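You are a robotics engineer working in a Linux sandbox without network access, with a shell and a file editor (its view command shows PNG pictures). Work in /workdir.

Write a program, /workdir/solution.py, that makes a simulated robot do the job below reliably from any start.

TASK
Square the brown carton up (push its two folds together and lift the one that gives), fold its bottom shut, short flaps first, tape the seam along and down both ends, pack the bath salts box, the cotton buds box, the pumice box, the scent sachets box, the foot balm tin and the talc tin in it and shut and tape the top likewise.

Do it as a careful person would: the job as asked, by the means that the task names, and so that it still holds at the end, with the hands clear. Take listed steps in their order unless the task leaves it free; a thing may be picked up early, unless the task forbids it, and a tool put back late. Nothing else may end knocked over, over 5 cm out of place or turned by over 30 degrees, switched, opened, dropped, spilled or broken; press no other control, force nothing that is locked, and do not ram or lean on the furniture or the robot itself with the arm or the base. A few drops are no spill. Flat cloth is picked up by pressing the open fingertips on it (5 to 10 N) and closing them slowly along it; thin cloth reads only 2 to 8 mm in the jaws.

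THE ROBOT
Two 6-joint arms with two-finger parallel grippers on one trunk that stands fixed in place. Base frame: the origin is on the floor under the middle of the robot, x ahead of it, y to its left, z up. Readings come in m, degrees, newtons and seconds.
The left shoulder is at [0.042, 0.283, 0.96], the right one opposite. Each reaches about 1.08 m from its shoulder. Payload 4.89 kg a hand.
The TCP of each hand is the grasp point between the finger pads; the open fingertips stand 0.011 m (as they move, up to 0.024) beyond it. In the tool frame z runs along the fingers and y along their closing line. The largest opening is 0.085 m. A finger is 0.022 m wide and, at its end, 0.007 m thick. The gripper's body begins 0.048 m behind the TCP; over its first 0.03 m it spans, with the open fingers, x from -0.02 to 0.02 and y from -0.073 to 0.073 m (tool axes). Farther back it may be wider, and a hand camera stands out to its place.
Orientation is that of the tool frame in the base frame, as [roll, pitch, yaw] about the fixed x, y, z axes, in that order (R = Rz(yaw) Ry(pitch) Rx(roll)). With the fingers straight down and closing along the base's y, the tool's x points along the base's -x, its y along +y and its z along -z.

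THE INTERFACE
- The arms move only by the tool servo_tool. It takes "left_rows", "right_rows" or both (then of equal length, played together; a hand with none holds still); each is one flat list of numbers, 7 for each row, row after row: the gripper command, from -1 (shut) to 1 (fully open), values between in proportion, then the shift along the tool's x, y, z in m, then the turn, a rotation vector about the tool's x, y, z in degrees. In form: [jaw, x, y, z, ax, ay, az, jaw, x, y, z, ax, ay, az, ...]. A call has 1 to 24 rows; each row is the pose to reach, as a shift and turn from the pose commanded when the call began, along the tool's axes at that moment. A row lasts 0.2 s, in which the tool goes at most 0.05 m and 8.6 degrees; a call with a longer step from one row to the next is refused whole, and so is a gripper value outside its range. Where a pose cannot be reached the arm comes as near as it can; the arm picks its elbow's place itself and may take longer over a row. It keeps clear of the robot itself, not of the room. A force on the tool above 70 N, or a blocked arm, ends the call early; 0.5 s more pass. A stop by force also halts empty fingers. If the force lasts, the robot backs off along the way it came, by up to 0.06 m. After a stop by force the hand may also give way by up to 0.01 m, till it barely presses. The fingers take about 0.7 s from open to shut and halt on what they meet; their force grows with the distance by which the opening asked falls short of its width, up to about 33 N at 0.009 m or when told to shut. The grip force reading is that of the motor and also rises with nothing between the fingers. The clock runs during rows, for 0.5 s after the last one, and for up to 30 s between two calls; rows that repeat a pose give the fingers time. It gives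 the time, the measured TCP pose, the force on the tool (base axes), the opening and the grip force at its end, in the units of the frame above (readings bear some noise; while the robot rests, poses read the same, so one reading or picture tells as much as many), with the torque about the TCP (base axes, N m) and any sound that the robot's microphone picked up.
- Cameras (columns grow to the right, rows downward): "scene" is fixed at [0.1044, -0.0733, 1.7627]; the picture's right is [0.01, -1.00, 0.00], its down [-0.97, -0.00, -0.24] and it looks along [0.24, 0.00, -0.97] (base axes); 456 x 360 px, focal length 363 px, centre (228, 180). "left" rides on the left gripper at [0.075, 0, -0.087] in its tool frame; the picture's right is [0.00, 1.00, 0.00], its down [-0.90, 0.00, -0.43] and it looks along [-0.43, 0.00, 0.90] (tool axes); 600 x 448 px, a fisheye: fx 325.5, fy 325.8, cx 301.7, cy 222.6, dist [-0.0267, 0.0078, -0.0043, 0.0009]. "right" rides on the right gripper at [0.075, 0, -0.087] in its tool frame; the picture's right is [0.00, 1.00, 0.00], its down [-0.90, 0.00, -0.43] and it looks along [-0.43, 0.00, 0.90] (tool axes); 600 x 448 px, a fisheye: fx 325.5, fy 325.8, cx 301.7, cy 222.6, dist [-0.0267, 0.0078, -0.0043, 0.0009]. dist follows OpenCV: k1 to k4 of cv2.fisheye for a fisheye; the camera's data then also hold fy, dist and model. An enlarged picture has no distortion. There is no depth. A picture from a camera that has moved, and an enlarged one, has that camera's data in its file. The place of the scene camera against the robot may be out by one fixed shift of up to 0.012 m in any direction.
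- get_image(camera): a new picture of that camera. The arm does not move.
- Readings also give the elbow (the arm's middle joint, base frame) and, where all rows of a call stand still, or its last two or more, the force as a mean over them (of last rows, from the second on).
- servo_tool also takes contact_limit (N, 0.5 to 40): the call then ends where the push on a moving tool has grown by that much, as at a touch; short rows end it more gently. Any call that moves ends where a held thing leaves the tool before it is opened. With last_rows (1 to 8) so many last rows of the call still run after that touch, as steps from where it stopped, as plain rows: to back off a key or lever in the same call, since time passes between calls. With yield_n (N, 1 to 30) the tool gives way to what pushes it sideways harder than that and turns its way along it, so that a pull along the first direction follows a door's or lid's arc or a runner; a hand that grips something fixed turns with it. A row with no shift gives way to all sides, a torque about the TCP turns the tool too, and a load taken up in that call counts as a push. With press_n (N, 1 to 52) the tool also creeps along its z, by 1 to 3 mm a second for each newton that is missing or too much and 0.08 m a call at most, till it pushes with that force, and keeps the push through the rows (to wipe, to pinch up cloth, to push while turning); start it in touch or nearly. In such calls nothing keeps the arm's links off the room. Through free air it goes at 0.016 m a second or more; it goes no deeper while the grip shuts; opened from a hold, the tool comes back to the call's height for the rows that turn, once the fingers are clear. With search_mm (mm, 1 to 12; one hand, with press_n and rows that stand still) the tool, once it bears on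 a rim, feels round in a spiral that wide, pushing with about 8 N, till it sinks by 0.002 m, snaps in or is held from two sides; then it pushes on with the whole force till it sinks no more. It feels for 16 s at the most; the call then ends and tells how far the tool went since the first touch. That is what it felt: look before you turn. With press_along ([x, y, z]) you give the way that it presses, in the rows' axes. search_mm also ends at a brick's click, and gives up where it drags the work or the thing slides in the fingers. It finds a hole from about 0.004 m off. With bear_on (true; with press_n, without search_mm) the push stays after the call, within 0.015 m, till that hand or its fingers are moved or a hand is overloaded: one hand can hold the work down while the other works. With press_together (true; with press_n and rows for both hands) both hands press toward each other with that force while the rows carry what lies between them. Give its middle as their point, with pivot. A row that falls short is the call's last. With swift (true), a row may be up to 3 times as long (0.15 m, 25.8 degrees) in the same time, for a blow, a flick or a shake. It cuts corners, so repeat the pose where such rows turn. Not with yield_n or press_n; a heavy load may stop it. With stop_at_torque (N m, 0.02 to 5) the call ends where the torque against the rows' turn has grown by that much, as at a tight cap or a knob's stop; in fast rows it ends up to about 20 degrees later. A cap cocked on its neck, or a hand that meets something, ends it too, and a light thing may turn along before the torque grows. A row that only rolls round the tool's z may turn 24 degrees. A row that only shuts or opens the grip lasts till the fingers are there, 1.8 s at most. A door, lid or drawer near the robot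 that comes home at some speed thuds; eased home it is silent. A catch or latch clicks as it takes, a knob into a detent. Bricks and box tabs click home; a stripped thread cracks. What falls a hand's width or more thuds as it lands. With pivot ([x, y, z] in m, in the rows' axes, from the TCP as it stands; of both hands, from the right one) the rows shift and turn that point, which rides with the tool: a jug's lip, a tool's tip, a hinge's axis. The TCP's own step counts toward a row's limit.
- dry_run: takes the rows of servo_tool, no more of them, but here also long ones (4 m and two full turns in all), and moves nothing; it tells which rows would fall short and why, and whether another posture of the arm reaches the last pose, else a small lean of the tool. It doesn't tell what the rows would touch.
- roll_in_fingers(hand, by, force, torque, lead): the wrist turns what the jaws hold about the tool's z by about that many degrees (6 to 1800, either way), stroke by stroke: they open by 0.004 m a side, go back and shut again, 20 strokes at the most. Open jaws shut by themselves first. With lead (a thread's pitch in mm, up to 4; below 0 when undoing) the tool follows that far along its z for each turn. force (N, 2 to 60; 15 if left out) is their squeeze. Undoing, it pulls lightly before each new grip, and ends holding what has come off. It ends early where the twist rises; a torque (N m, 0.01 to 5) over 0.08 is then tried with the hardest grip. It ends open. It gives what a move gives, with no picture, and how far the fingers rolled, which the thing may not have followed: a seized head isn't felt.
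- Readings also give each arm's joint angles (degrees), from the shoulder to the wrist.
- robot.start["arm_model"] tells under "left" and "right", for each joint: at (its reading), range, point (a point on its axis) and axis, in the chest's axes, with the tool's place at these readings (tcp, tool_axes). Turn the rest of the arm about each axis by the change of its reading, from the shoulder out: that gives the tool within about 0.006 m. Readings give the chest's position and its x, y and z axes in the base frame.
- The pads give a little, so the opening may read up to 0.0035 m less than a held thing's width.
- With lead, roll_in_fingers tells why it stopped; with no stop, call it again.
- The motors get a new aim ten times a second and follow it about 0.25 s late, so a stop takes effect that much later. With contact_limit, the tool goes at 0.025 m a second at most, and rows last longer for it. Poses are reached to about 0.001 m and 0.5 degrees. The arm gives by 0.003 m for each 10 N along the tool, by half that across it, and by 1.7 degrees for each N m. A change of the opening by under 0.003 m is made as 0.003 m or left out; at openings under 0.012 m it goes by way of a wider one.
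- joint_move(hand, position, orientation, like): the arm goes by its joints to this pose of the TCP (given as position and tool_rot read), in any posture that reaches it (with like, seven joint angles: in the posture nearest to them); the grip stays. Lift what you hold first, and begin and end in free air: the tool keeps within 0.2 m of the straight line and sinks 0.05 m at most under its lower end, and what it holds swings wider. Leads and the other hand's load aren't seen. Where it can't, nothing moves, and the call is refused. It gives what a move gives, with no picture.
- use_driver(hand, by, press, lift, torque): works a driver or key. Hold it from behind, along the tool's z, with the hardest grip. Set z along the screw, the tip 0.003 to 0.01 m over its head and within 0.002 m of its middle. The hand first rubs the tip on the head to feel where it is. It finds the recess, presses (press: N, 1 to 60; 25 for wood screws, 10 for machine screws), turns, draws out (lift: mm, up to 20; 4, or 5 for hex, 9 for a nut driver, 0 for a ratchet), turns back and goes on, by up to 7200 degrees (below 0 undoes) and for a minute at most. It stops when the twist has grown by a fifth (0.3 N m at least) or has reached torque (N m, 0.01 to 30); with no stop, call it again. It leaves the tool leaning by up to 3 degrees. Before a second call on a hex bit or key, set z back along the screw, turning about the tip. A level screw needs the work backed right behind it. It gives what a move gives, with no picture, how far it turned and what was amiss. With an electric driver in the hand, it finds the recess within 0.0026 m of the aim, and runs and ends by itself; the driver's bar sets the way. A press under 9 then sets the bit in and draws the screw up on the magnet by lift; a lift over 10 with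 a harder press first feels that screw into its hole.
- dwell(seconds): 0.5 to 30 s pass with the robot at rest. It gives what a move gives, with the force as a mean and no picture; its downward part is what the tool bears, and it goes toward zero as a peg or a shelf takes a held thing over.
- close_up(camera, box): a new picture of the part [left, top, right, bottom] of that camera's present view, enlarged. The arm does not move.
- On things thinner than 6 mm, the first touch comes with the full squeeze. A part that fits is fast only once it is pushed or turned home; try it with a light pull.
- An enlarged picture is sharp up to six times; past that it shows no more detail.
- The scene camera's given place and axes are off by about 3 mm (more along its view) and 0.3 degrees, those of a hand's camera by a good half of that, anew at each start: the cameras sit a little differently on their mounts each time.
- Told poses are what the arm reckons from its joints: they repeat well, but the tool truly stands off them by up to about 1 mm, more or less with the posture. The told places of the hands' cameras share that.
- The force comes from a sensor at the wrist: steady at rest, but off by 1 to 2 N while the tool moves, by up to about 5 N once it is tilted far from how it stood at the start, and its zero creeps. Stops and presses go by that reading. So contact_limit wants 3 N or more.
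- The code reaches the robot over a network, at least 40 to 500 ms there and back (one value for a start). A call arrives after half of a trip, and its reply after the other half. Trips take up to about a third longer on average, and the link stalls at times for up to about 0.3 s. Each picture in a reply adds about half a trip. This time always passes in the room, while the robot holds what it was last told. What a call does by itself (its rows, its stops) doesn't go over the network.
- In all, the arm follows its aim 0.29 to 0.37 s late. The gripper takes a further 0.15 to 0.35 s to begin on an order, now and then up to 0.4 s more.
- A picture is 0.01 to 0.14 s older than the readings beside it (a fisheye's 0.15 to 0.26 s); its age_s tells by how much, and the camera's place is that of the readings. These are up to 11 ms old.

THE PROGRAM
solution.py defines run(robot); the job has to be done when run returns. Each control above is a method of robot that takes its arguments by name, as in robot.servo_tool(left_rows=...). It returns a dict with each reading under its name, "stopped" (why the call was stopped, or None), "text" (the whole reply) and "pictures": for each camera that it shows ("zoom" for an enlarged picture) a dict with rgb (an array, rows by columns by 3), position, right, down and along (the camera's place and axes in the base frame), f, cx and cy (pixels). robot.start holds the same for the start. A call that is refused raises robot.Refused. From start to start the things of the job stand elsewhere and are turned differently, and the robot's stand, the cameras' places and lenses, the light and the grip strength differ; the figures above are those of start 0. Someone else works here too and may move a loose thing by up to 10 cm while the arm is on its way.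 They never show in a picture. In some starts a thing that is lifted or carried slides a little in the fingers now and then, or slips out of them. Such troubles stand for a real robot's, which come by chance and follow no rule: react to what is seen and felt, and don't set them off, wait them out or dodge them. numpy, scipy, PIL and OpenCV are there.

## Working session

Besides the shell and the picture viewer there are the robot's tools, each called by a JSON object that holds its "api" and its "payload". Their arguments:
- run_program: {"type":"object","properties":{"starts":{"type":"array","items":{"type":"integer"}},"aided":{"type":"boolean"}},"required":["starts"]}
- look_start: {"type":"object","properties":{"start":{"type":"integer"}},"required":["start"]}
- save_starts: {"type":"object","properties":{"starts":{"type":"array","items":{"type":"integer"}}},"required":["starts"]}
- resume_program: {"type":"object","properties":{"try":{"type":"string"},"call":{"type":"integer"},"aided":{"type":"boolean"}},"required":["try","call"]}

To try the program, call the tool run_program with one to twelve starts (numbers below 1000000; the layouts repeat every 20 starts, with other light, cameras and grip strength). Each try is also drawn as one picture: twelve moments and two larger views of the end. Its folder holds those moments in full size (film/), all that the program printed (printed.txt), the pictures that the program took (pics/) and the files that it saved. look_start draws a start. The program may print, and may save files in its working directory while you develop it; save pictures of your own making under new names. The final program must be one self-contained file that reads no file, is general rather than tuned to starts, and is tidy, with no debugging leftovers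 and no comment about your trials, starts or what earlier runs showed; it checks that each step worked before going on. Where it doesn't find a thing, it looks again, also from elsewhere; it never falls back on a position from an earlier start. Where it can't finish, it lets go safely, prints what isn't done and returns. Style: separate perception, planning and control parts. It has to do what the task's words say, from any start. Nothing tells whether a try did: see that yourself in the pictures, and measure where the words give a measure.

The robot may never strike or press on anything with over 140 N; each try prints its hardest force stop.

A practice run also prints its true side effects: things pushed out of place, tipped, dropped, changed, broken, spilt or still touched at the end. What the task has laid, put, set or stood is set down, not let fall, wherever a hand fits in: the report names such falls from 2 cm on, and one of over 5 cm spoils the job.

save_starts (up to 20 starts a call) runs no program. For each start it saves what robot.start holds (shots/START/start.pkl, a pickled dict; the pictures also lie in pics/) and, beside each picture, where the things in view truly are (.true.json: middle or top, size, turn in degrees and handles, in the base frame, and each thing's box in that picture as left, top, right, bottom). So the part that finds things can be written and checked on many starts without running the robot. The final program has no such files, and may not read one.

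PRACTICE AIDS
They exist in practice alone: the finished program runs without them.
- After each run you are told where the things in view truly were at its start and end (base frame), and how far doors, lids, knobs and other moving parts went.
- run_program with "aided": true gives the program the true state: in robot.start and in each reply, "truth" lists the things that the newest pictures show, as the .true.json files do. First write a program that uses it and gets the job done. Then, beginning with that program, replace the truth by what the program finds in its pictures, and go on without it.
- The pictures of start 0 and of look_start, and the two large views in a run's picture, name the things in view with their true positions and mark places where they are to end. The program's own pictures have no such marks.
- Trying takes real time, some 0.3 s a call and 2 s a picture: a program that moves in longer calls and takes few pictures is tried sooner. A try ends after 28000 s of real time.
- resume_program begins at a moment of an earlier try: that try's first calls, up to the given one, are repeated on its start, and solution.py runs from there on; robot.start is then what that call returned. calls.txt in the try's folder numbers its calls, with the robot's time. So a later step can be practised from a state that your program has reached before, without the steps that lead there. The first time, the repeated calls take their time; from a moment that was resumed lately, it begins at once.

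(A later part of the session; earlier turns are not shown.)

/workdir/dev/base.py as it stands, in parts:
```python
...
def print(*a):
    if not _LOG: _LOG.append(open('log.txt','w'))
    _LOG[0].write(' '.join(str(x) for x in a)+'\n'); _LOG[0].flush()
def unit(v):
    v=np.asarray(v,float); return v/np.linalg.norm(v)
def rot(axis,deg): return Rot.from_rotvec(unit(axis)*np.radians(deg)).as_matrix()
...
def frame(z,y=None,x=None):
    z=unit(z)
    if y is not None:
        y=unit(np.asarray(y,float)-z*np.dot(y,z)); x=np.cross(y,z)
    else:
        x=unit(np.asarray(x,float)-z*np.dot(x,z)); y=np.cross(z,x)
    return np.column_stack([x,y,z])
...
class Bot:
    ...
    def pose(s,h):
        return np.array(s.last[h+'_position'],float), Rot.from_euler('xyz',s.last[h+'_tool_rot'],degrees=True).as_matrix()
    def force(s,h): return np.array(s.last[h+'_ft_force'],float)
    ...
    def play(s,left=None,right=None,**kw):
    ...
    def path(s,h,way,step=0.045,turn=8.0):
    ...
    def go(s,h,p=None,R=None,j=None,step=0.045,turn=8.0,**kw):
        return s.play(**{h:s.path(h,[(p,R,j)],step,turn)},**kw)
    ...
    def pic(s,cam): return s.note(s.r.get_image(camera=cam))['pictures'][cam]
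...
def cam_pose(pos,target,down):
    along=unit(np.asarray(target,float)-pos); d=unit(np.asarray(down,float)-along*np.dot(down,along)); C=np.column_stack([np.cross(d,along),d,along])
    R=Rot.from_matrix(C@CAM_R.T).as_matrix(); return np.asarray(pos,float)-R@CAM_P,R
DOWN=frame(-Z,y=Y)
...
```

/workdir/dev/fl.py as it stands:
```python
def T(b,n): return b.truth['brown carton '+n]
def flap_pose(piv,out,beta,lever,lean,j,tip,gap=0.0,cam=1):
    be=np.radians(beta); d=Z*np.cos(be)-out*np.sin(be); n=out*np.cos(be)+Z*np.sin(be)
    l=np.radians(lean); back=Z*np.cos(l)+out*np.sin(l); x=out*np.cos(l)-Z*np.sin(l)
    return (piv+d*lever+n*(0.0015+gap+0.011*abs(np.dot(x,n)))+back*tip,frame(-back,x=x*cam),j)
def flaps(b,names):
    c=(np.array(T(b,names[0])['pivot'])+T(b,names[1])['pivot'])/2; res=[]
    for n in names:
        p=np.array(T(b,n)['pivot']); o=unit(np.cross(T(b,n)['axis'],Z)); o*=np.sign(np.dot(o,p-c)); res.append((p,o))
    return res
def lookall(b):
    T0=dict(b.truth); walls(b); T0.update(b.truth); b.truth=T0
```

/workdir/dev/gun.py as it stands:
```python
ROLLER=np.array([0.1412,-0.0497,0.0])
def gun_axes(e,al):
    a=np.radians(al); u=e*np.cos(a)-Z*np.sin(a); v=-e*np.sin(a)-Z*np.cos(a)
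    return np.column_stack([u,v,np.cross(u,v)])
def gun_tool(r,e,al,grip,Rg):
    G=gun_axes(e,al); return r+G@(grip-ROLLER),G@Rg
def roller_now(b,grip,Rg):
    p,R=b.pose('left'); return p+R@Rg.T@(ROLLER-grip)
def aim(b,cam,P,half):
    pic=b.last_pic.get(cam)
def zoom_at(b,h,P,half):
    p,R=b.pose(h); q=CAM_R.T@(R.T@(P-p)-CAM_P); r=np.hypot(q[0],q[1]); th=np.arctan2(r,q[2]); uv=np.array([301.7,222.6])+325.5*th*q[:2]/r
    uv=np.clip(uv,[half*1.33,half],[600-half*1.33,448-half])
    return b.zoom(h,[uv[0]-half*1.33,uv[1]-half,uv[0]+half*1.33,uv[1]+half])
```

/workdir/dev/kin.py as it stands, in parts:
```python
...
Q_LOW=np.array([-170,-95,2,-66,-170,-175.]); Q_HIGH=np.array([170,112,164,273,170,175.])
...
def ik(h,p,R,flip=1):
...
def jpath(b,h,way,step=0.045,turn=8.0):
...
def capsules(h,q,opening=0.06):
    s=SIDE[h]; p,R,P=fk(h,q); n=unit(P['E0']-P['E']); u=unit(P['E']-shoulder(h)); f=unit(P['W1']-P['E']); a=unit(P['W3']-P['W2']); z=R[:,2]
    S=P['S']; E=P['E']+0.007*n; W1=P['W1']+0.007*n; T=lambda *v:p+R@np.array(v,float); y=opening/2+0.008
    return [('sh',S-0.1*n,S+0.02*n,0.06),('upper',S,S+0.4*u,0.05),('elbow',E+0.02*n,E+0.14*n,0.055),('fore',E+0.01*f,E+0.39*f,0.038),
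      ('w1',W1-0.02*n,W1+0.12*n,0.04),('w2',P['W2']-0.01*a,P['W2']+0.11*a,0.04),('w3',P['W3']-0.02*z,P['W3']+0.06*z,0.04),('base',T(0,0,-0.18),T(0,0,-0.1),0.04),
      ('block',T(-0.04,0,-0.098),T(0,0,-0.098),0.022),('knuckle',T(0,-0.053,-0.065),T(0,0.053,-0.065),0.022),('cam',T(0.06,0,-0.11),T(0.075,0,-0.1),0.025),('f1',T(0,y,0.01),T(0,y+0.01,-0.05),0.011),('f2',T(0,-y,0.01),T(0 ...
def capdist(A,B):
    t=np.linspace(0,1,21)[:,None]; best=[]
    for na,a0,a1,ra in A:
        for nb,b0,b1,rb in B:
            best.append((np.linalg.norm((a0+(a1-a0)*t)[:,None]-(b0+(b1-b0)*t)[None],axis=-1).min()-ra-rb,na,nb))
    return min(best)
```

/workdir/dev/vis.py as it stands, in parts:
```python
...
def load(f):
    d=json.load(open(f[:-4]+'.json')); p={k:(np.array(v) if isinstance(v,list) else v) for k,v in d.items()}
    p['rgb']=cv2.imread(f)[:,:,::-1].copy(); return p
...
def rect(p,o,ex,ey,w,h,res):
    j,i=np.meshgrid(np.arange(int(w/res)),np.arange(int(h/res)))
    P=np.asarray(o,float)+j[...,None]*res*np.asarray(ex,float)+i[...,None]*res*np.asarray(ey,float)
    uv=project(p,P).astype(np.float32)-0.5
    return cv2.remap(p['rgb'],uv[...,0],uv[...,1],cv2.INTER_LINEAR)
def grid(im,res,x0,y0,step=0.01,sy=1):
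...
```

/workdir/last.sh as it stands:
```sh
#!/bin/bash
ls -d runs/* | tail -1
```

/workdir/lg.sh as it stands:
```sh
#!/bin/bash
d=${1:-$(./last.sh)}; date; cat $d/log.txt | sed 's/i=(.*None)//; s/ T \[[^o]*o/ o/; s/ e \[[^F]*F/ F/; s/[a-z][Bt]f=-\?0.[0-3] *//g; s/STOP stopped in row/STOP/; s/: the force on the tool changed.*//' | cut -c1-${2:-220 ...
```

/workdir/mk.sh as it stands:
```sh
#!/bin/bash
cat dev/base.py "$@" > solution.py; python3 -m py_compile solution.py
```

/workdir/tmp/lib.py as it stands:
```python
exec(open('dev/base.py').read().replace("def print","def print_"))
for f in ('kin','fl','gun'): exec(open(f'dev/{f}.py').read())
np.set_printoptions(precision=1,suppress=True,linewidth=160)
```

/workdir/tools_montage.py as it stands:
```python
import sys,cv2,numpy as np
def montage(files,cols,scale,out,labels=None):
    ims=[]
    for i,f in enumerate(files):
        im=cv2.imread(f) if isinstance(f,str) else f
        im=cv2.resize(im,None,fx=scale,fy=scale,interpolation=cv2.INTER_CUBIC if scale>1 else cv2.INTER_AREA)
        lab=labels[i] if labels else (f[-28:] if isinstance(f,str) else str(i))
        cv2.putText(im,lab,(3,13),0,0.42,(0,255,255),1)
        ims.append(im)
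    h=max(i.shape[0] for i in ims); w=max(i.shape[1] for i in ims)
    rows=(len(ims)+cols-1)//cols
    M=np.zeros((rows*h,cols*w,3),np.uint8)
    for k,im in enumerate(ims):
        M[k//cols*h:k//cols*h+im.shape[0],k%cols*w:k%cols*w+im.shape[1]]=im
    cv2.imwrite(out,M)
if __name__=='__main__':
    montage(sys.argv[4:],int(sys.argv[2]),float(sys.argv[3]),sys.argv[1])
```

View /workdir/tmp/m.png

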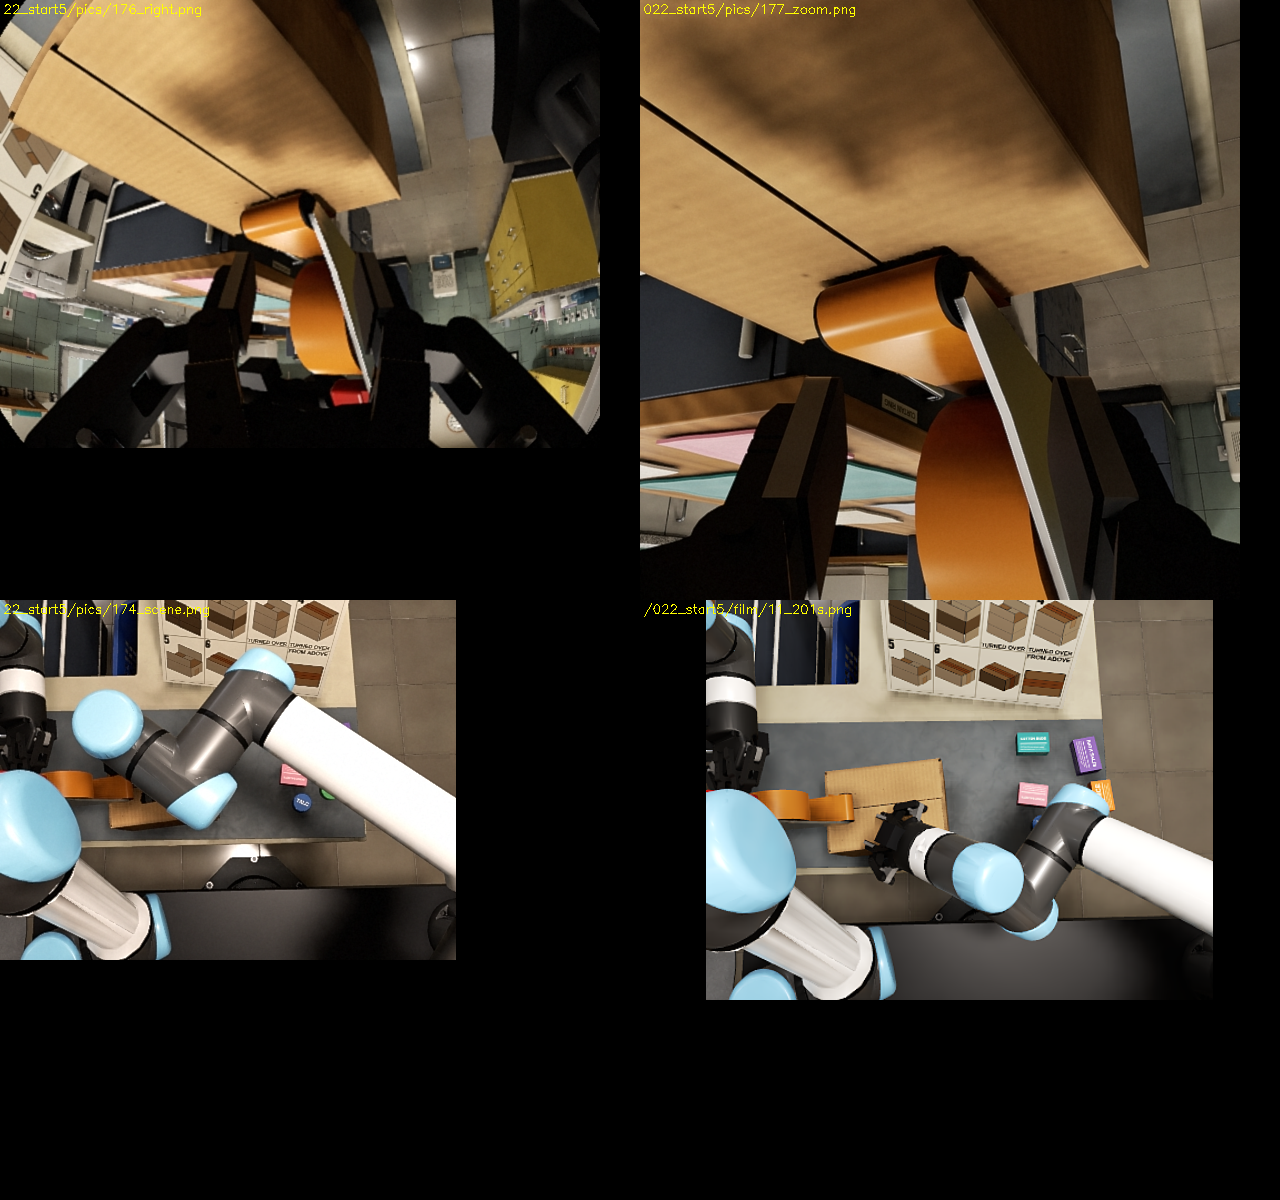

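```bash
cd /workdir
cat > dev/e11.py <<'EOF'
def run(robot):
    b=Bot(robot)
    c=np.array([0.3955,0.242,0.925]); e=rot(Z,-84)@X; w=np.cross(Z,e)
    grip=np.array([-0.055,-0.0165,0.0]); Rg=DOWN
    G=lambda s,z,al:gun_tool(c+s*e+z*Z,e,al,grip,Rg)+(-1,)
    back=unit(Z-0.3*w); RH=frame(-back,x=-w); H=lambda z:(c-0.05*e-0.045*w+(z+0.003)*Z+back*0.0215,RH,0)
    f0=np.array([-0.8,4.6,-7.0])
    def rep(t):
        r=roller_now(b,grip,Rg)-c; print(t,'roller %.1f %.1f %.1f'%(r@e*1e3,r@w*1e3,r[2]*1e3),'F',np.round(np.array([e,w,Z])@(b.force('left')-f0),1),'R',np.round(np.array([e,w,Z])@b.force('right'),1),'o',b.last['left_opening'])
    def seq(a,z,n): return [G(*(np.array(a)+(np.array(z)-a)*k/n)) for k in range(1,n+1)]
    b.play(right=jpath(b,'right',[cam_pose(c-0.2*w+0.1*e+0.2*Z,c,Z)]))
    b.play(left=seq((-0.0695,0.013,60),(0.0,0.013,80),10)); rep('top')
    b.play(left=seq((0.0,0.013,80),(0.09,0.013,105),12)); rep('top'); lookall(b)
    b.play(right=jpath(b,'right',[H(0.06),H(0.02)])); b.go('right',*H(-0.01),contact_limit=10); rep('held')
    b.go('right',b.pose('right')[0]-0.005*Z,step=0.002); rep('held')
    b.play(left=seq((0.09,0.013,105),(0.111,0.013,120),5)); rep('edge')
    b.play(left=[G(0.111+0.0105*np.sin(a),0.002+0.011*np.cos(a),120+30*a/np.pi*2) for a in np.radians(range(10,91,10))]); rep('corner')
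    b.play(left=seq((0.1215,0.002,150),(0.1215,-0.03,150),8)); rep('wall')
    b.play(left=seq((0.1215,-0.03,150),(0.1215,-0.065,150),8)); rep('wall'); lookall(b)
    for a0,a1 in ((150,140),(140,134),(134,130),(130,126),(126,122)):
        b.play(left=seq((0.1215,-0.065,a0),(0.1215,-0.065,a1),4)); rep('tilt%d'%a1)
        if np.linalg.norm(b.force('left')-f0)>20: break
    lookall(b)
EOF
./mk.sh dev/kin.py dev/fl.py dev/gun.py dev/e11.py
cat > tmp/a.py <<'EOF'
exec(open('tmp/lib.py').read())
src=open('dev/e11.py').read().split('\n')
exec('\n'.join(l[4:] for l in src[2:6]))
def gunc(s,z,al):
    A=gun_axes(e,al); r=c+s*e+z*Z; T=lambda u,v:r+A@(np.array([u,v,0])-ROLLER)
    return [('handle',T(-0.15,-0.016),T(0,-0.016),0.02),('roll',T(0.036,0.011),T(0.037,0.011),0.06),('roller',T(0.14,-0.05),T(0.1,-0.03),0.03)]
for g,r in [((0.0,0.013,80),cam_pose(c-0.2*w+0.1*e+0.2*Z,c,Z)),((0.09,0.013,105),cam_pose(c-0.2*w+0.1*e+0.2*Z,c,Z)),((0.09,0.013,105),H(0.06)),((0.09,0.013,105),H(0)),((0.1215,0.002,150),H(0)),((0.1215,-0.065,122),H(0))]:
    ql,qr=ik('left',*G(*g)[:2]),ik('right',*r[:2]); print(ql,qr,capdist(capsules('left',ql,0.02)+gunc(*g),capsules('right',qr)))
EOF
python3 tmp/a.py
```

```text
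[ -4.8  25.9  81.4  17.3  88.8 -10. ] [ 60.6  11.3  95.7 127.4 100.5  26.1] (np.float64(0.04313018958403079), 'upper', 'knuckle')
[11.9 34.9 65.7 10.6 72.1 15. ] [ 60.6  11.3  95.7 127.4 100.5  26.1] (np.float64(0.00855753849243876), 'elbow', 'w2')
[11.9 34.9 65.7 10.6 72.1 15. ] [ 62.7  33.9  69.2 112.4 103.9  55.6] (np.float64(-0.062060462561761516), 'upper', 'w2')
[11.9 34.9 65.7 10.6 72.1 15. ] [ 62.7  36.4  74.3 120.  103.9  55.6] (np.float64(-0.02964868203308406), 'upper', 'w2')
[24.7 53.2 45.7  8.9 59.3 60. ] [ 62.7  36.4  74.3 120.  103.9  55.6] (np.float64(-0.08793297527137134), 'upper', 'w1')
[19.2 45.5 61.4 16.9 64.8 32. ] [ 62.7  36.4  74.3 120.  103.9  55.6] (np.float64(-0.07269319764637633), 'upper', 'w2')
```

```bash
cd /workdir; cat > tmp/a.py <<'EOF'
exec(open('tmp/lib.py').read())
src=open('dev/e11.py').read().split('\n')
exec('\n'.join(l[4:] for l in src[2:6]))
def gunc(s,z,al):
    A=gun_axes(e,al); r=c+s*e+z*Z; T=lambda u,v:r+A@(np.array([u,v,0])-ROLLER)
    return [('handle',T(-0.15,-0.016),T(0,-0.016),0.02),('roll',T(0.036,0.011),T(0.037,0.011),0.05),('roller',T(0.14,-0.05),T(0.1,-0.03),0.03)]
gs=[(0.0,0.013,80),(0.09,0.013,105),(0.1215,0.002,150),(0.1215,-0.065,150),(0.1215,-0.065,122)]
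L=[capsules('left',ik('left',*G(*g)[:2]),0.02)+gunc(*g) for g in gs]
res=[]
for s in (0.0,0.05):
 for az in (20,45,70):
  for lean in (35,50,65):
   for cam in (1,-1):
    o=e*np.cos(np.radians(az))-w*np.sin(np.radians(az)); back=Z*np.cos(np.radians(lean))+o*np.sin(np.radians(lean)); R=frame(-back,x=cam*o)
    q=ik('right',c+s*e-0.055*w+0.01*Z+back*0.0235,R)
    if q is None or (q<Q_LOW).any() or (q>Q_HIGH).any(): continue
    C=capsules('right',q,0); res.append((min(capdist(l,C) for l in L),s,az,lean,cam,q))
for r in sorted(res,key=lambda r:-r[0][0])[:8]: print(r)
EOF
python3 tmp/a.py
```

```text
((np.float64(0.028635827933048873), 'roller', 'f2'), 0.05, 70, 65, 1, array([ 66.7,  35.5, 115.7, 209.6, 126.3,  20. ]))
((np.float64(0.02012868347833733), 'upper', 'cam'), 0.05, 70, 65, -1, array([  66.7,   35.5,  115.7,  209.6,  126.3, -160. ]))
((np.float64(0.008880024000179114), 'roll', 'knuckle'), 0.0, 45, 65, 1, array([ 58.6,  35.5, 117.4, 217.7,  96.9,   3.2]))
((np.float64(0.005461320985255154), 'roll', 'knuckle'), 0.0, 45, 50, 1, array([ 58.1,  27.5, 114.2, 191.5,  95.4,   4.6]))
((np.float64(0.005015725402863748), 'roll', 'knuckle'), 0.05, 45, 65, 1, array([ 54.5,  32.4, 125.2, 222.5,  93.2,   1.5]))
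((np.float64(0.0048695188167318035), 'upper', 'w3'), 0.05, 70, 50, 1, array([ 64. ,  26.4, 114.3, 183.9, 118.2,  26.7]))
((np.float64(0.0048695188167318035), 'upper', 'w3'), 0.05, 70, 50, -1, array([  64. ,   26.4,  114.3,  183.9,  118.2, -153.3]))
((np.float64(-0.0012075991253200705), 'upper', 'w3'), 0.0, 70, 65, 1, array([ 69.4,  39. , 107.5, 203.8, 128.5,  21.8]))
```

```bash
cd /workdir; python3 - <<'EOF'
s=open('dev/e11.py').read()
s=s.replace("back=unit(Z-0.3*w); RH=frame(-back,x=-w); H=lambda z:(c-0.05*e-0.045*w+(z+0.003)*Z+back*0.0215,RH,0)","o=e*0.342-w*0.94; back=Z*0.4226+o*0.9063; RH=frame(-back,x=o); H=lambda z:(c+0.05*e-0.055*w+(z+0.013)*Z+back*0.0235,RH,-0.5)")
s=s.replace("""    b.play(right=jpath(b,'right',[cam_pose(c-0.2*w+0.1*e+0.2*Z,c,Z)]))
""","""    b.play(right=jpath(b,'right',[H(0.06),H(0.02)])); b.go('right',*H(-0.01),contact_limit=10); rep('held')
    b.go('right',b.pose('right')[0]-0.006*Z,step=0.002); rep('held')
""")
s=s.replace("""    b.play(right=jpath(b,'right',[H(0.06),H(0.02)])); b.go('right',*H(-0.01),contact_limit=10); rep('held')
    b.go('right',b.pose('right')[0]-0.005*Z,step=0.002); rep('held')
""","")
open('dev/e11.py','w').write(s)
EOF
./mk.sh dev/kin.py dev/fl.py dev/gun.py dev/e11.py
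```

```text
(no output)
```

{"api": "resume_program", "payload": {"try": "022_start5", "call": 147, "aided": true}}

```text
start 5: the program ran to its end; ended at 232 s after 17 calls; force stops 0; side effects: gift carton front bottom is still touched; tape gun is still touched; picture: runs/023_start5/film.png
truly, at the start (base frame, m): brown carton middle [0.444, 0.254, 0.75], turned -90.0 degrees; bath salts box middle [0.525, -0.189, 0.766], turned -170.0 degrees; brown carton inside top [0.4, 0.255, 0.826], turned -90.0 degrees; cotton buds box middle [0.557, -0.069, 0.764], turned -90.0 degrees; pumice box middle [0.43, -0.219, 0.762], turned 6.0 degrees; scent sachets box middle [0.437, -0.064, 0.763], turned 82.0 degrees; foot balm tin middle [0.399, -0.153, 0.763], turned 80.0 degrees; talc tin middle [0.367, -0.079, 0.767], turned -113.0 degrees; red tape gun middle [0.458, 0.516, 0.777], turned -2.0 degrees; brown carton left top flap middle [0.53, 0.289, 0.756], turned to 0.0 degrees (shut 90.0, open 0.0); brown carton front top flap middle [0.533, 0.254, 0.75], turned to 0.0 degrees (shut 90.0, open 0.0); brown carton right top flap middle [0.528, 0.069, 0.752], turned to -0.0 degrees (shut 90.0, open 0.0); carton leaflet middle [0.771, 0.047, 0.873], turned -97.0 degrees; brown carton left wall middle [0.445, 0.29, 0.756], turned to 2.0 degrees (shut 90.0, open 0.0); brown carton right wall middle [0.443, 0.069, 0.752], turned to 2.0 degrees (shut 90.0, open 0.0); brown carton back top flap middle [0.532, 0.104, 0.759], turned to 0.0 degrees (shut 90.0, open 0.0)
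truly, at the end (base frame, m): brown carton middle [0.315, 0.24, 0.874], turned -82.0 degrees; bath salts box middle [0.525, -0.189, 0.766], turned -170.0 degrees; brown carton inside top [0.391, 0.251, 0.919], turned -82.0 degrees; cotton buds box middle [0.557, -0.07, 0.764], turned -90.0 degrees; pumice box middle [0.43, -0.22, 0.762], turned 6.0 degrees; scent sachets box middle [0.437, -0.064, 0.763], turned 82.0 degrees; foot balm tin middle [0.399, -0.153, 0.763], turned 80.0 degrees; talc tin middle [0.367, -0.079, 0.767], turned -113.0 degrees; brown carton front bottom flap middle [0.353, 0.245, 0.925], turned to 89.8 degrees (shut 90.0, open 0.0); red tape gun middle [0.412, 0.084, 1.008], turned 96.0 degrees; brown carton right wall middle [0.406, 0.138, 0.874], turned to 88.5 degrees (shut 90.0, open 0.0); brown carton back bottom flap middle [0.43, 0.252, 0.926], turned to 89.3 degrees (shut 90.0, open 0.0); brown carton left bottom flap middle [0.38, 0.322, 0.921], turned to 89.7 degrees (shut 90.0, open 0.0); brown carton front top flap middle [0.316, 0.24, 0.786], turned to 1.6 degrees (shut 90.0, open 0.0); brown carton back wall middle [0.467, 0.257, 0.874], turned to 91.5 degrees (shut 90.0, open 0.0); brown carton right top flap middle [0.406, 0.138, 0.789], turned to -0.0 degrees (shut 90.0, open 0.0)
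truly, parts that move: brown carton left top flap turns from 90 (shut) to 0 (open) degrees: 0 at the start, 0 to 0 on the way, 0 at the end; brown carton front top flap turns from 90 (shut) to 0 (open) degrees: 0 at the start, 0 to 1.7 on the way, 1.6 at the end; brown carton right top flap turns from 90 (shut) to 0 (open) degrees: -0 at the start, -0 to -0 on the way, -0 at the end; brown carton left wall turns from 90 (shut) to 0 (open) degrees: 2 at the start, 2 to 88.5 on the way, 88.5 at the end; brown carton right wall turns from 90 (shut) to 0 (open) degrees: 2 at the start, 2 to 88.5 on the way, 88.5 at the end; brown carton back top flap turns from 90 (shut) to 0 (open) degrees: 0 at the start, 0 to 0 on the way, 0 at the end; brown carton back bottom flap turns from 90 (shut) to 0 (open) degrees: 66 at the start, 66 to 90.3 on the way, 89.3 at the end; brown carton front bottom flap turns from 90 (shut) to 0 (open) degrees: 70.2 at the start, 70.2 to 90.3 on the way, 89.8 at the end
```

```bash
cd /workdir; ./lg.sh
```

```text
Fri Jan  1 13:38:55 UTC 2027
  MSG 2.03 times; it has an f, cx and cy of its own
STOP 1 (right hand)
held roller -69.3 -0.3 16.7 F [ 0.3 -0.1 -0.3] R [-1.4  0.9  3.1] o 0.0221
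held roller -70.0 -0.1 16.2 F [ 0.1 -0.1 -0.2] R [-1.3  1.2 15.7] o 0.0221
  MSG heard: rip, rip
top roller 3.0 -0.5 15.6 F [-0.9 -0.4  7.9] R [-1.5  1.1 15.9] o 0.0221
  MSG heard: rip, rip
top roller 89.1 0.1 15.8 F [-0.9 -0.1 12. ] R [-1.8  0.8 15.6] o 0.0221
    C=([0.319, 0.236, 0.874], -84.0, 90) kBf=89.3 kw=91.5 fBf=89.8 ftf=0.9  lBf=89.7 rBf=89.7 rw=88.5
  MSG heard: rip
edge roller 108.3 -0.1 15.7 F [-0.5 -0.1  7.3] R [-0.8  0.4 15.8] o 0.0221
corner roller 123.6 0.9 5.2 F [8.4 0.2 9.8] R [-2.6  0.6 15.5] o 0.0216
  MSG heard: rip
wall roller 123.3 0.2 -31.8 F [ 1.8 -0.2  0.1] R [-5.2 -0.1 15.5] o 0.0221
wall roller 123.1 -0.2 -67.1 F [ 2.5 -0.4  0.2] R [-5.4 -0.  15.4] o 0.0221
    C=([0.317, 0.237, 0.874], -83.0, 90) kBf=89.3 kw=91.5 fBf=89.8 ftf=0.7  lBf=89.7 rBf=89.7 rw=88.5
tilt140 roller 122.6 -0.3 -65.3 F [ 2.9 -0.5 -0.9] R [-4.7  0.1 16.3] o 0.0221
tilt134 roller 122.5 0.7 -65.4 F [ 3.6 -0.3 -0.1] R [-5.5  1.  15.4] o 0.0221
tilt130 roller 125.2 -0.7 -64.6 F [10.1  0.6  4.7] R [-5.5  0.3 15.6] o 0.0221
tilt126 roller 128.2 -2.2 -63.8 F [15.3  0.4  8.7] R [-7.1  0.4 15.2] o 0.0221
tilt122 roller 129.5 -2.8 -62.6 F [18.6  1.  14.2] R [-7.9  0.8 14.9] o 0.0223
    C=([0.315, 0.24, 0.874], -82.0, 90) kBf=89.3 kw=91.5 fBf=89.8 ftf=1.6  lBf=89.7 rBf=89.7 rw=88.5
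```

```bash
cd /workdir; python3 tools_montage.py tmp/m.png 3 0.72 runs/004_start1/pics/00[2346]*.png runs/004_start1/pics/009_zoom.png runs/004_start1/pics/011_zoom.png; tail -18 runs/023_start5/calls.txt | tr '\n' ';'
```

```text
147 201.2 s close_up;148 203.7 s servo_tool;149 205.7 s servo_tool;150 207.2 s servo_tool;151 210.0 s servo_tool;152 213.2 s servo_tool;153 213.3 s get_image;154 215.4 s servo_tool;155 218.0 s servo_tool;156 220.7 s servo_tool;157 223.1 s servo_tool;158 223.2 s get_image;159 224.9 s servo_tool;160 226.5 s servo_tool;161 228.2 s servo_tool;162 229.8 s servo_tool;163 231.4 s servo_tool;164 231.6 s get_image;
```

View /workdir/tmp/m.png

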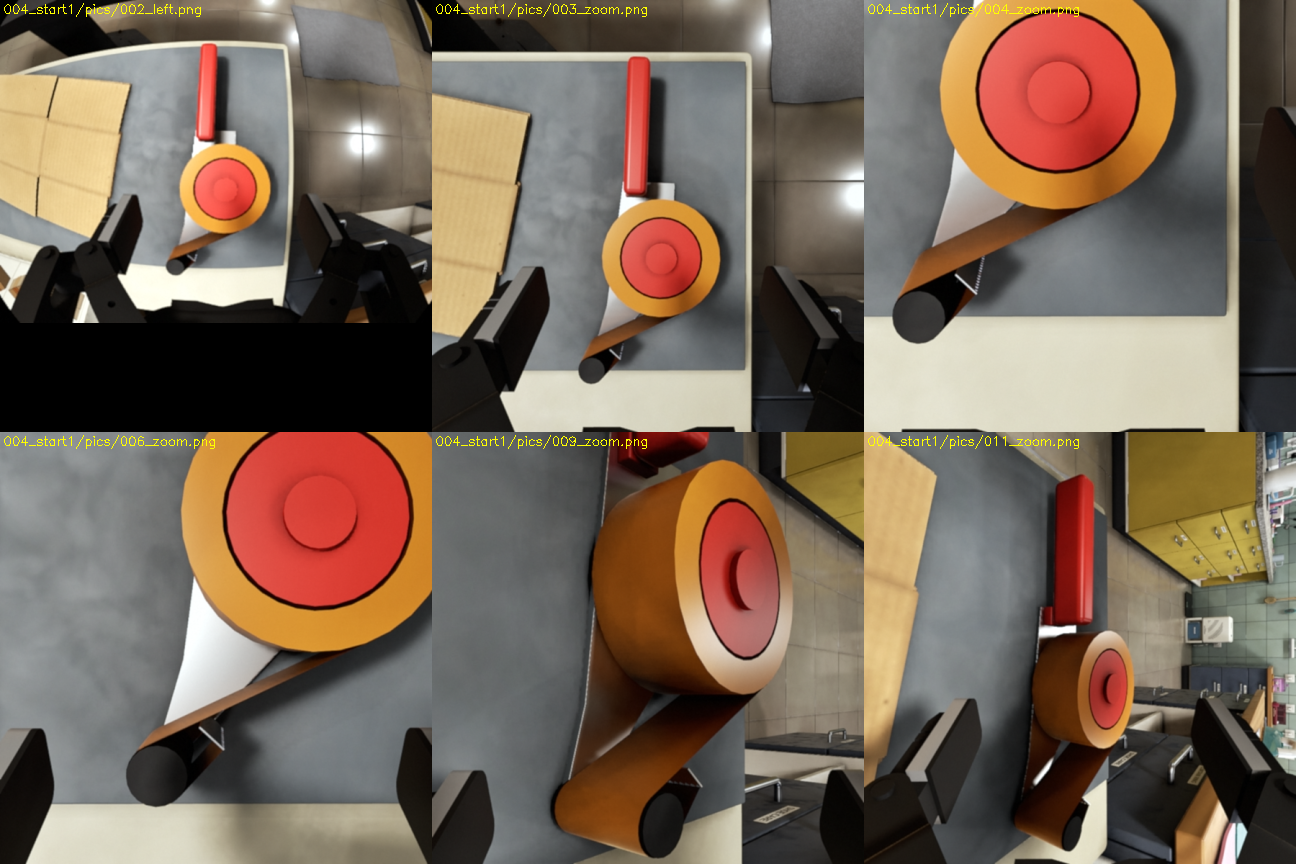

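```bash
cd /workdir; cat > dev/e12.py <<'EOF'
def run(robot):
    b=Bot(robot)
    c=np.array([0.3955,0.242,0.925]); e=rot(Z,-84)@X; w=np.cross(Z,e)
    grip=np.array([-0.055,-0.0165,0.0]); Rg=DOWN
    G=lambda s,z,al:gun_tool(c+s*e+z*Z,e,al,grip,Rg)+(-1,)
    f0=np.array([-0.8,4.6,-7.0])
    def rep(t):
        r=roller_now(b,grip,Rg)-c; print(t,'roller %.1f %.1f %.1f'%(r@e*1e3,r@w*1e3,r[2]*1e3),'F',np.round(np.array([e,w,Z])@(b.force('left')-f0),1),'R',np.round(np.array([e,w,Z])@b.force('right'),1),'o',b.last['left_opening'])
    def seq(a,z,n): return [G(*(np.array(a)+(np.array(z)-a)*k/n)) for k in range(1,n+1)]
    print(robot.start['text'])
    k=[(0.1215,-0.065,126),(0.1215,-0.072,126),(0.128,-0.074,126),(0.135,-0.074,126),(0.15,-0.07,126),(0.19,-0.05,126)]
    for a,z in zip(k[:-1],k[1:]):
        b.play(left=seq(a,z,4)); rep(str(z))
    b.pic('right'); b.pic('scene')
    b.go('right',b.cmd['right'][0]+0.05*Z-0.03*w)
    b.play(left=seq(k[-1],(0.2,0.0,126),4)); rep('away')
    b.play(right=jpath(b,'right',[cam_pose(c-0.15*w+0.24*e+0.0*Z,c+0.12*e-0.03*Z,Z)])); b.pic('right'); zoom_at(b,'right',c+0.13*e-0.03*Z,130); lookall(b)
EOF
./mk.sh dev/kin.py dev/fl.py dev/gun.py dev/e12.py
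cat > tmp/a.py <<'EOF'
exec(open('tmp/lib.py').read())
src=open('dev/e11.py').read().split('\n')
exec('\n'.join(l[4:] for l in src[2:6]))
def gunc(s,z,al):
    A=gun_axes(e,al); r=c+s*e+z*Z; T=lambda u,v:r+A@(np.array([u,v,0])-ROLLER)
    return [('handle',T(-0.15,-0.016),T(0,-0.016),0.02),('roll',T(0.036,0.011),T(0.037,0.011),0.05),('roller',T(0.14,-0.05),T(0.1,-0.03),0.03)]
g=(0.2,0,126); ql=ik('left',*G(*g)[:2]); print(ql)
for pos in (c-0.15*w+0.24*e,c-0.2*w+0.2*e,c-0.18*w+0.25*e+0.03*Z):
  for d in (Z,-Z):
    p,R=cam_pose(pos,c+0.12*e-0.03*Z,d); qr=ik('right',p,R); print((p-c)@np.array([e,w,Z]).T*1e3,qr,capdist(capsules('left',ql,0.02)+gunc(*g),capsules('right',qr)),capdist(capsules('right',qr)[:2],capsules('right',qr)[4:]))
EOF
python3 tmp/a.py
```

```text
[25.7 54.2 36.6  0.8 58.3 36. ]
[168.7 -60.9  13. ] [ 45.9  21.2 137.3 214.2  91.    0.7] (np.float64(-0.00908714017253499), 'roller', 'f2') (np.float64(0.17405393822146073), 'upper', 'w2')
[174.6 -68.2 -47.2] [ 46.1  70.6 118.1 -64.8  91.4 179.6] (np.float64(0.01744815457493096), 'roller', 'f1') (np.float64(0.10363886173084194), 'upper', 'cam')
[157.7 -94.3  14.9] [ 59.7  22.8 133.1 208.2 116.2  18.9] (np.float64(0.03242386369134598), 'roller', 'f2') (np.float64(0.19407897128547644), 'upper', 'w2')
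[ 160.8 -102.1  -45.5] [ 62.8  69.9 110.2 -68.9 123.2 168.1] (np.float64(0.04954093522918701), 'roller', 'f1') (np.float64(0.13023969473354177), 'upper', 'cam')
[182.7 -86.9  30.5] [ 48.3  11.6 138.3 199.3  94.9   4.2] (np.float64(0.017622552401134018), 'roller', 'f2') (np.float64(0.16614547418007994), 'upper', 'w2')
[192.1 -99.8 -28.3] [ 50.   65.3 127.4 -66.9  98.  178.5] (np.float64(0.03545493517044031), 'roller', 'f1') (np.float64(0.10339168538907836), 'upper', 'cam')
```

```bash
cd /workdir; sed -i 's/cam_pose(c-0.15\*w+0.24\*e+0.0\*Z/cam_pose(c-0.21*w+0.21*e+0.0*Z/; s/    print(robot.start\[.text.\])//' dev/e12.py; ./mk.sh dev/kin.py dev/fl.py dev/gun.py dev/e12.py
```

```text
(no output)
```

{"api": "resume_program", "payload": {"try": "023_start5", "call": 162, "aided": true}}

```text
start 5: the program ran to its end; ended at 243 s after 13 calls; force stops 0; side effects: tape gun is still touched; picture: runs/024_start5/film.png
truly, at the start (base frame, m): brown carton middle [0.444, 0.254, 0.75], turned -90.0 degrees; bath salts box middle [0.525, -0.189, 0.766], turned -170.0 degrees; brown carton inside top [0.4, 0.255, 0.826], turned -90.0 degrees; cotton buds box middle [0.557, -0.069, 0.764], turned -90.0 degrees; pumice box middle [0.43, -0.219, 0.762], turned 6.0 degrees; scent sachets box middle [0.437, -0.064, 0.763], turned 82.0 degrees; foot balm tin middle [0.399, -0.153, 0.763], turned 80.0 degrees; talc tin middle [0.367, -0.079, 0.767], turned -113.0 degrees; red tape gun middle [0.458, 0.516, 0.777], turned -2.0 degrees; brown carton left top flap middle [0.53, 0.289, 0.756], turned to 0.0 degrees (shut 90.0, open 0.0); brown carton front top flap middle [0.533, 0.254, 0.75], turned to 0.0 degrees (shut 90.0, open 0.0); brown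 carton right top flap middle [0.528, 0.069, 0.752], turned to -0.0 degrees (shut 90.0, open 0.0); carton leaflet middle [0.771, 0.047, 0.873], turned -97.0 degrees; brown carton left wall middle [0.445, 0.29, 0.756], turned to 2.0 degrees (shut 90.0, open 0.0); brown carton right wall middle [0.443, 0.069, 0.752], turned to 2.0 degrees (shut 90.0, open 0.0); brown carton back top flap middle [0.532, 0.104, 0.759], turned to 0.0 degrees (shut 90.0, open 0.0)
truly, at the end (base frame, m): brown carton middle [0.309, 0.242, 0.874], turned -78.0 degrees; bath salts box middle [0.525, -0.189, 0.766], turned -170.0 degrees; cotton buds box middle [0.557, -0.07, 0.764], turned -90.0 degrees; pumice box middle [0.43, -0.22, 0.762], turned 6.0 degrees; scent sachets box middle [0.437, -0.064, 0.763], turned 82.0 degrees; foot balm tin middle [0.399, -0.153, 0.763], turned 80.0 degrees; talc tin middle [0.367, -0.079, 0.767], turned -113.0 degrees; red tape gun middle [0.422, 0.005, 1.065], turned 94.0 degrees; brown carton right wall middle [0.408, 0.147, 0.874], turned to 88.5 degrees (shut 90.0, open 0.0); brown carton right bottom flap middle [0.4, 0.184, 0.921], turned to 89.7 degrees (shut 90.0, open 0.0); brown carton front bottom flap middle [0.346, 0.25, 0.925], turned to 89.8 degrees (shut 90.0, open 0.0); brown carton right top flap middle [0.407, 0.146, 0.79], turned to -0.0 degrees (shut 90.0, open 0.0); brown carton back bottom flap middle [0.422, 0.262, 0.926], turned to 89.3 degrees (shut 90.0, open 0.0); brown carton front top flap middle [0.309, 0.242, 0.786], turned to 1.0 degrees (shut 90.0, open 0.0); brown carton back wall middle [0.46, 0.27, 0.874], turned to 91.5 degrees (shut 90.0, open 0.0); brown carton left bottom flap middle [0.368, 0.328, 0.921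], turned to 89.7 degrees (shut 90.0, open 0.0)
truly, parts that move: brown carton left top flap turns from 90 (shut) to 0 (open) degrees: 0 at the start, 0 to 0 on the way, 0 at the end; brown carton front top flap turns from 90 (shut) to 0 (open) degrees: 0 at the start, 0 to 1 on the way, 1 at the end; brown carton right top flap turns from 90 (shut) to 0 (open) degrees: -0 at the start, -0 to -0 on the way, -0 at the end; brown carton left wall turns from 90 (shut) to 0 (open) degrees: 2 at the start, 2 to 2 on the way, 2 at the end; brown carton right wall turns from 90 (shut) to 0 (open) degrees: 2 at the start, 2 to 88.5 on the way, 88.5 at the end; brown carton back top flap turns from 90 (shut) to 0 (open) degrees: 0 at the start, 0 to 0 on the way, 0 at the end; brown carton front bottom flap turns from 90 (shut) to 0 (open) degrees: 89.8 at the start, 89.8 to 89.8 on the way, 89.8 at the end; brown carton left bottom flap turns from 90 (shut) to 0 (open) degrees: 89.7 at the start, 89.7 to 89.7 on the way, 89.7 at the end
```

```bash
cd /workdir; ./lg.sh; d=$(./last.sh); python3 tools_montage.py tmp/m.png 2 1.0 $(ls $d/pics/*right.png | tail -2) $(ls $d/pics/*zoom.png | tail -1) $(ls $d/pics/*scene.png | tail -1)
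```

```text
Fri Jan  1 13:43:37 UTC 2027
(0.1215, -0.072, 126) roller 120.5 -1.2 -71.6 F [17.2 -0.1 11.3] R [-8.9  0.7 14.3] o 0.0221
(0.128, -0.074, 126) roller 121.0 2.0 -74.0 F [ 3.3 -0.   1.7] R [-7.8  0.6 15. ] o 0.0221
(0.135, -0.074, 126) roller 127.9 1.6 -74.4 F [ 0.1 -0.  -0.2] R [-6.2  0.2 15.3] o 0.0221
(0.15, -0.07, 126) roller 143.5 1.1 -71.0 F [ 0.3 -0.2 -0.6] R [-6.  -0.4 15.5] o 0.0221
  MSG heard: snap
(0.19, -0.05, 126) roller 183.2 0.6 -51.4 F [ 0.1 -0.1 -0.6] R [-5.9  0.  15.6] o 0.0221
away roller 193.9 0.8 -2.0 F [ 0.5  0.1 -0.7] R [-1.3  0.7  0.8] o 0.0221
    C=([0.309, 0.242, 0.874], -78.0, 90) kBf=89.3 kw=91.5 fBf=89.8 ftf=1.0 lBf=89.7 rBf=89.7 rw=88.5
```

View /workdir/tmp/m.png

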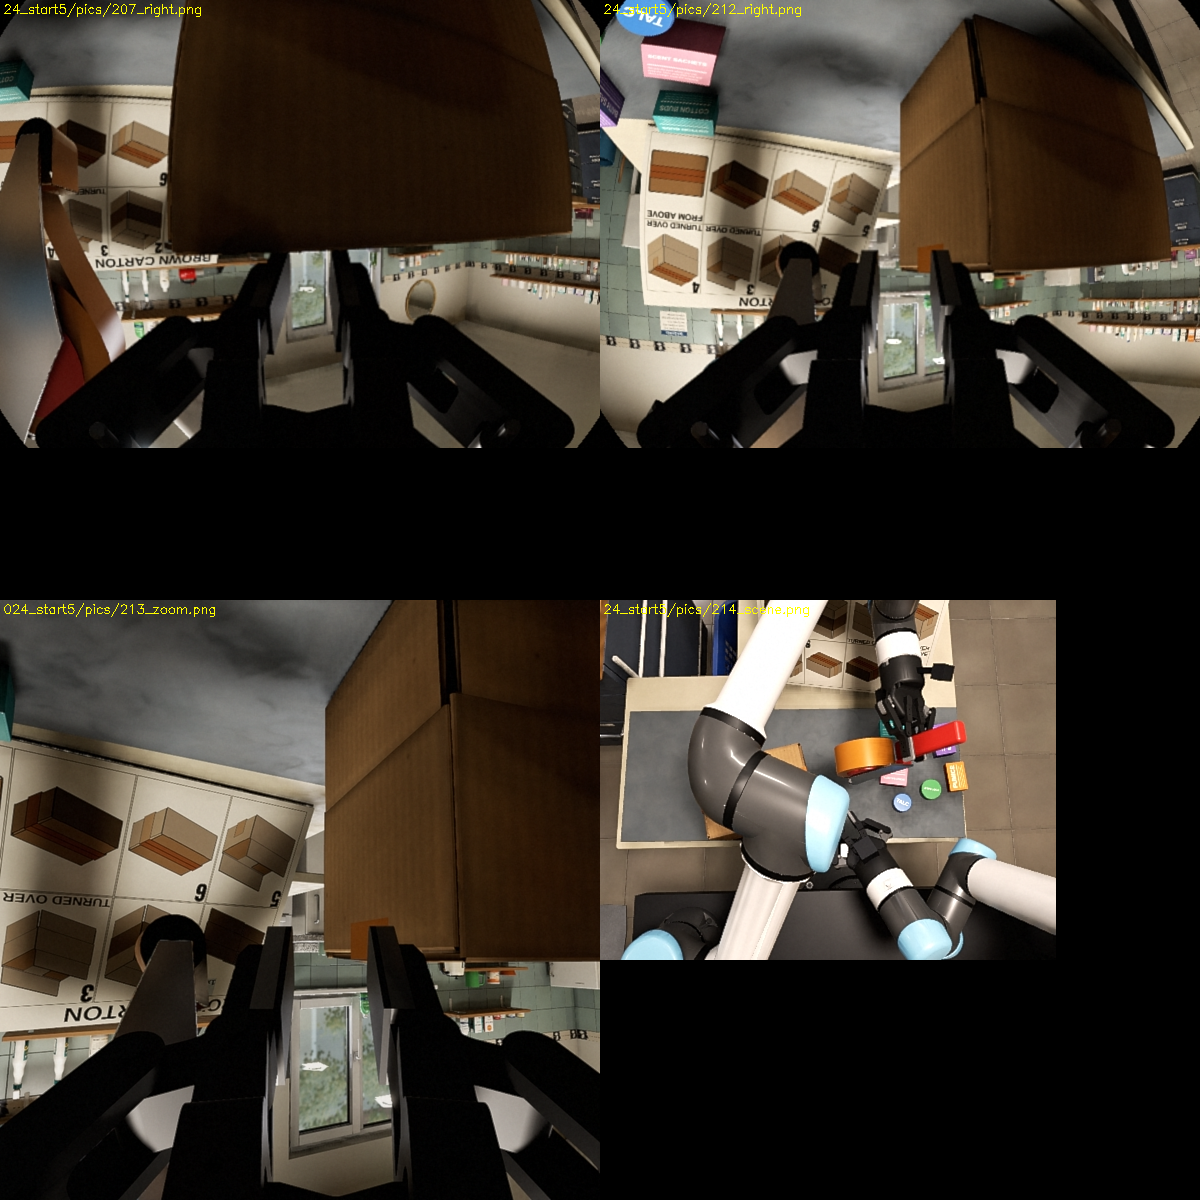

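```bash
cd /workdir; cat > tmp/a.py <<'EOF'
exec(open('tmp/lib.py').read())
import sys; sys.path.insert(0,'dev'); import vis
p=vis.load('runs/024_start5/pics/213_zoom.png'); e=rot(Z,-78)@X; w=np.cross(Z,e)
o=np.array([0.408,0.147,0.874])+0.0015*e; o[2]=0.925
im=vis.grid(vis.rect(p,o-0.09*w+0.02*Z,w,-Z,0.18,0.14,0.0003),0.0003,-0.09,0.02,0.01,-1)
p=vis.load('runs/024_start5/pics/207_right.png')
im2=cv2.resize(p['rgb'][90:300,0:200],None,fx=2.22,fy=2.22)[:466]
cv2.imwrite('tmp/m.png',np.hstack([im[:466],im2])[:,:,::-1])
EOF
python3 tmp/a.py; tail -14 runs/024_start5/calls.txt | tr '\n' ';'
```

```text
162 229.8 s servo_tool;163 231.4 s servo_tool;164 233.1 s servo_tool;165 234.7 s servo_tool;166 236.3 s servo_tool;167 237.9 s servo_tool;168 238.1 s get_image;169 238.3 s get_image;170 239.6 s servo_tool;171 241.2 s servo_tool;172 242.6 s servo_tool;173 242.8 s get_image;174 243.0 s close_up;175 243.3 s get_image;
```

View /workdir/tmp/m.png

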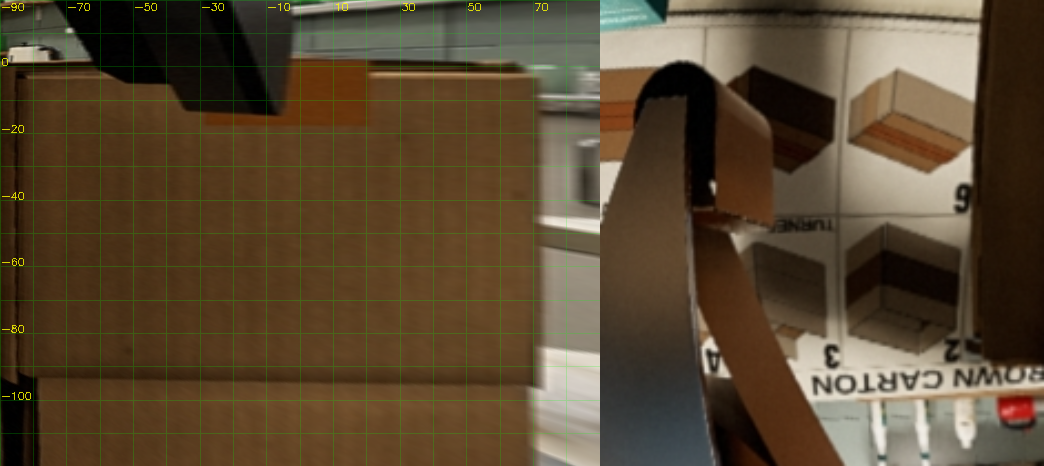

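```bash
cd /workdir; python3 - <<'EOF'
s=open('dev/e11.py').read()
i=s.index("    b.play(left=seq((0.1215,0.002,150),(0.1215,-0.03,150),8))")
s=s[:i].replace("-0.006*Z,step=0.002","-0.009*Z,step=0.002").replace("0.111+0.0105*np.sin(a)","0.111+0.008*np.sin(a)").replace("; lookall(b)","")+"""    b.play(left=seq((0.119,0.002,150),(0.118,-0.03,150),8)); rep('wall')
    b.play(left=seq((0.118,-0.03,150),(0.118,-0.06,150),8)); rep('wall')
    k=[(0.118,-0.06,150)]+[(s,-0.06,150) for s in (0.127,0.135,0.143,0.151,0.16,0.17,0.18,0.19,0.21)]
    for a,z in zip(k[:-1],k[1:]):
        r=b.play(left=seq(a,z,2)); rep(str(z))
        if 'snap' in r['text']: break
    b.go('right',b.cmd['right'][0]+0.05*Z-0.03*w)
    b.play(left=seq(z,(0.2,0.0,126),8)); rep('away')
    b.play(right=jpath(b,'right',[cam_pose(c-0.21*w+0.21*e+0.0*Z,c+0.12*e-0.0*Z,Z)])); zoom_at(b,'right',c+0.13*e-0.03*Z,130); lookall(b)
"""
open('dev/e12.py','w').write(s)
EOF
./mk.sh dev/kin.py dev/fl.py dev/gun.py dev/e12.py
```

```text
(no output)
```

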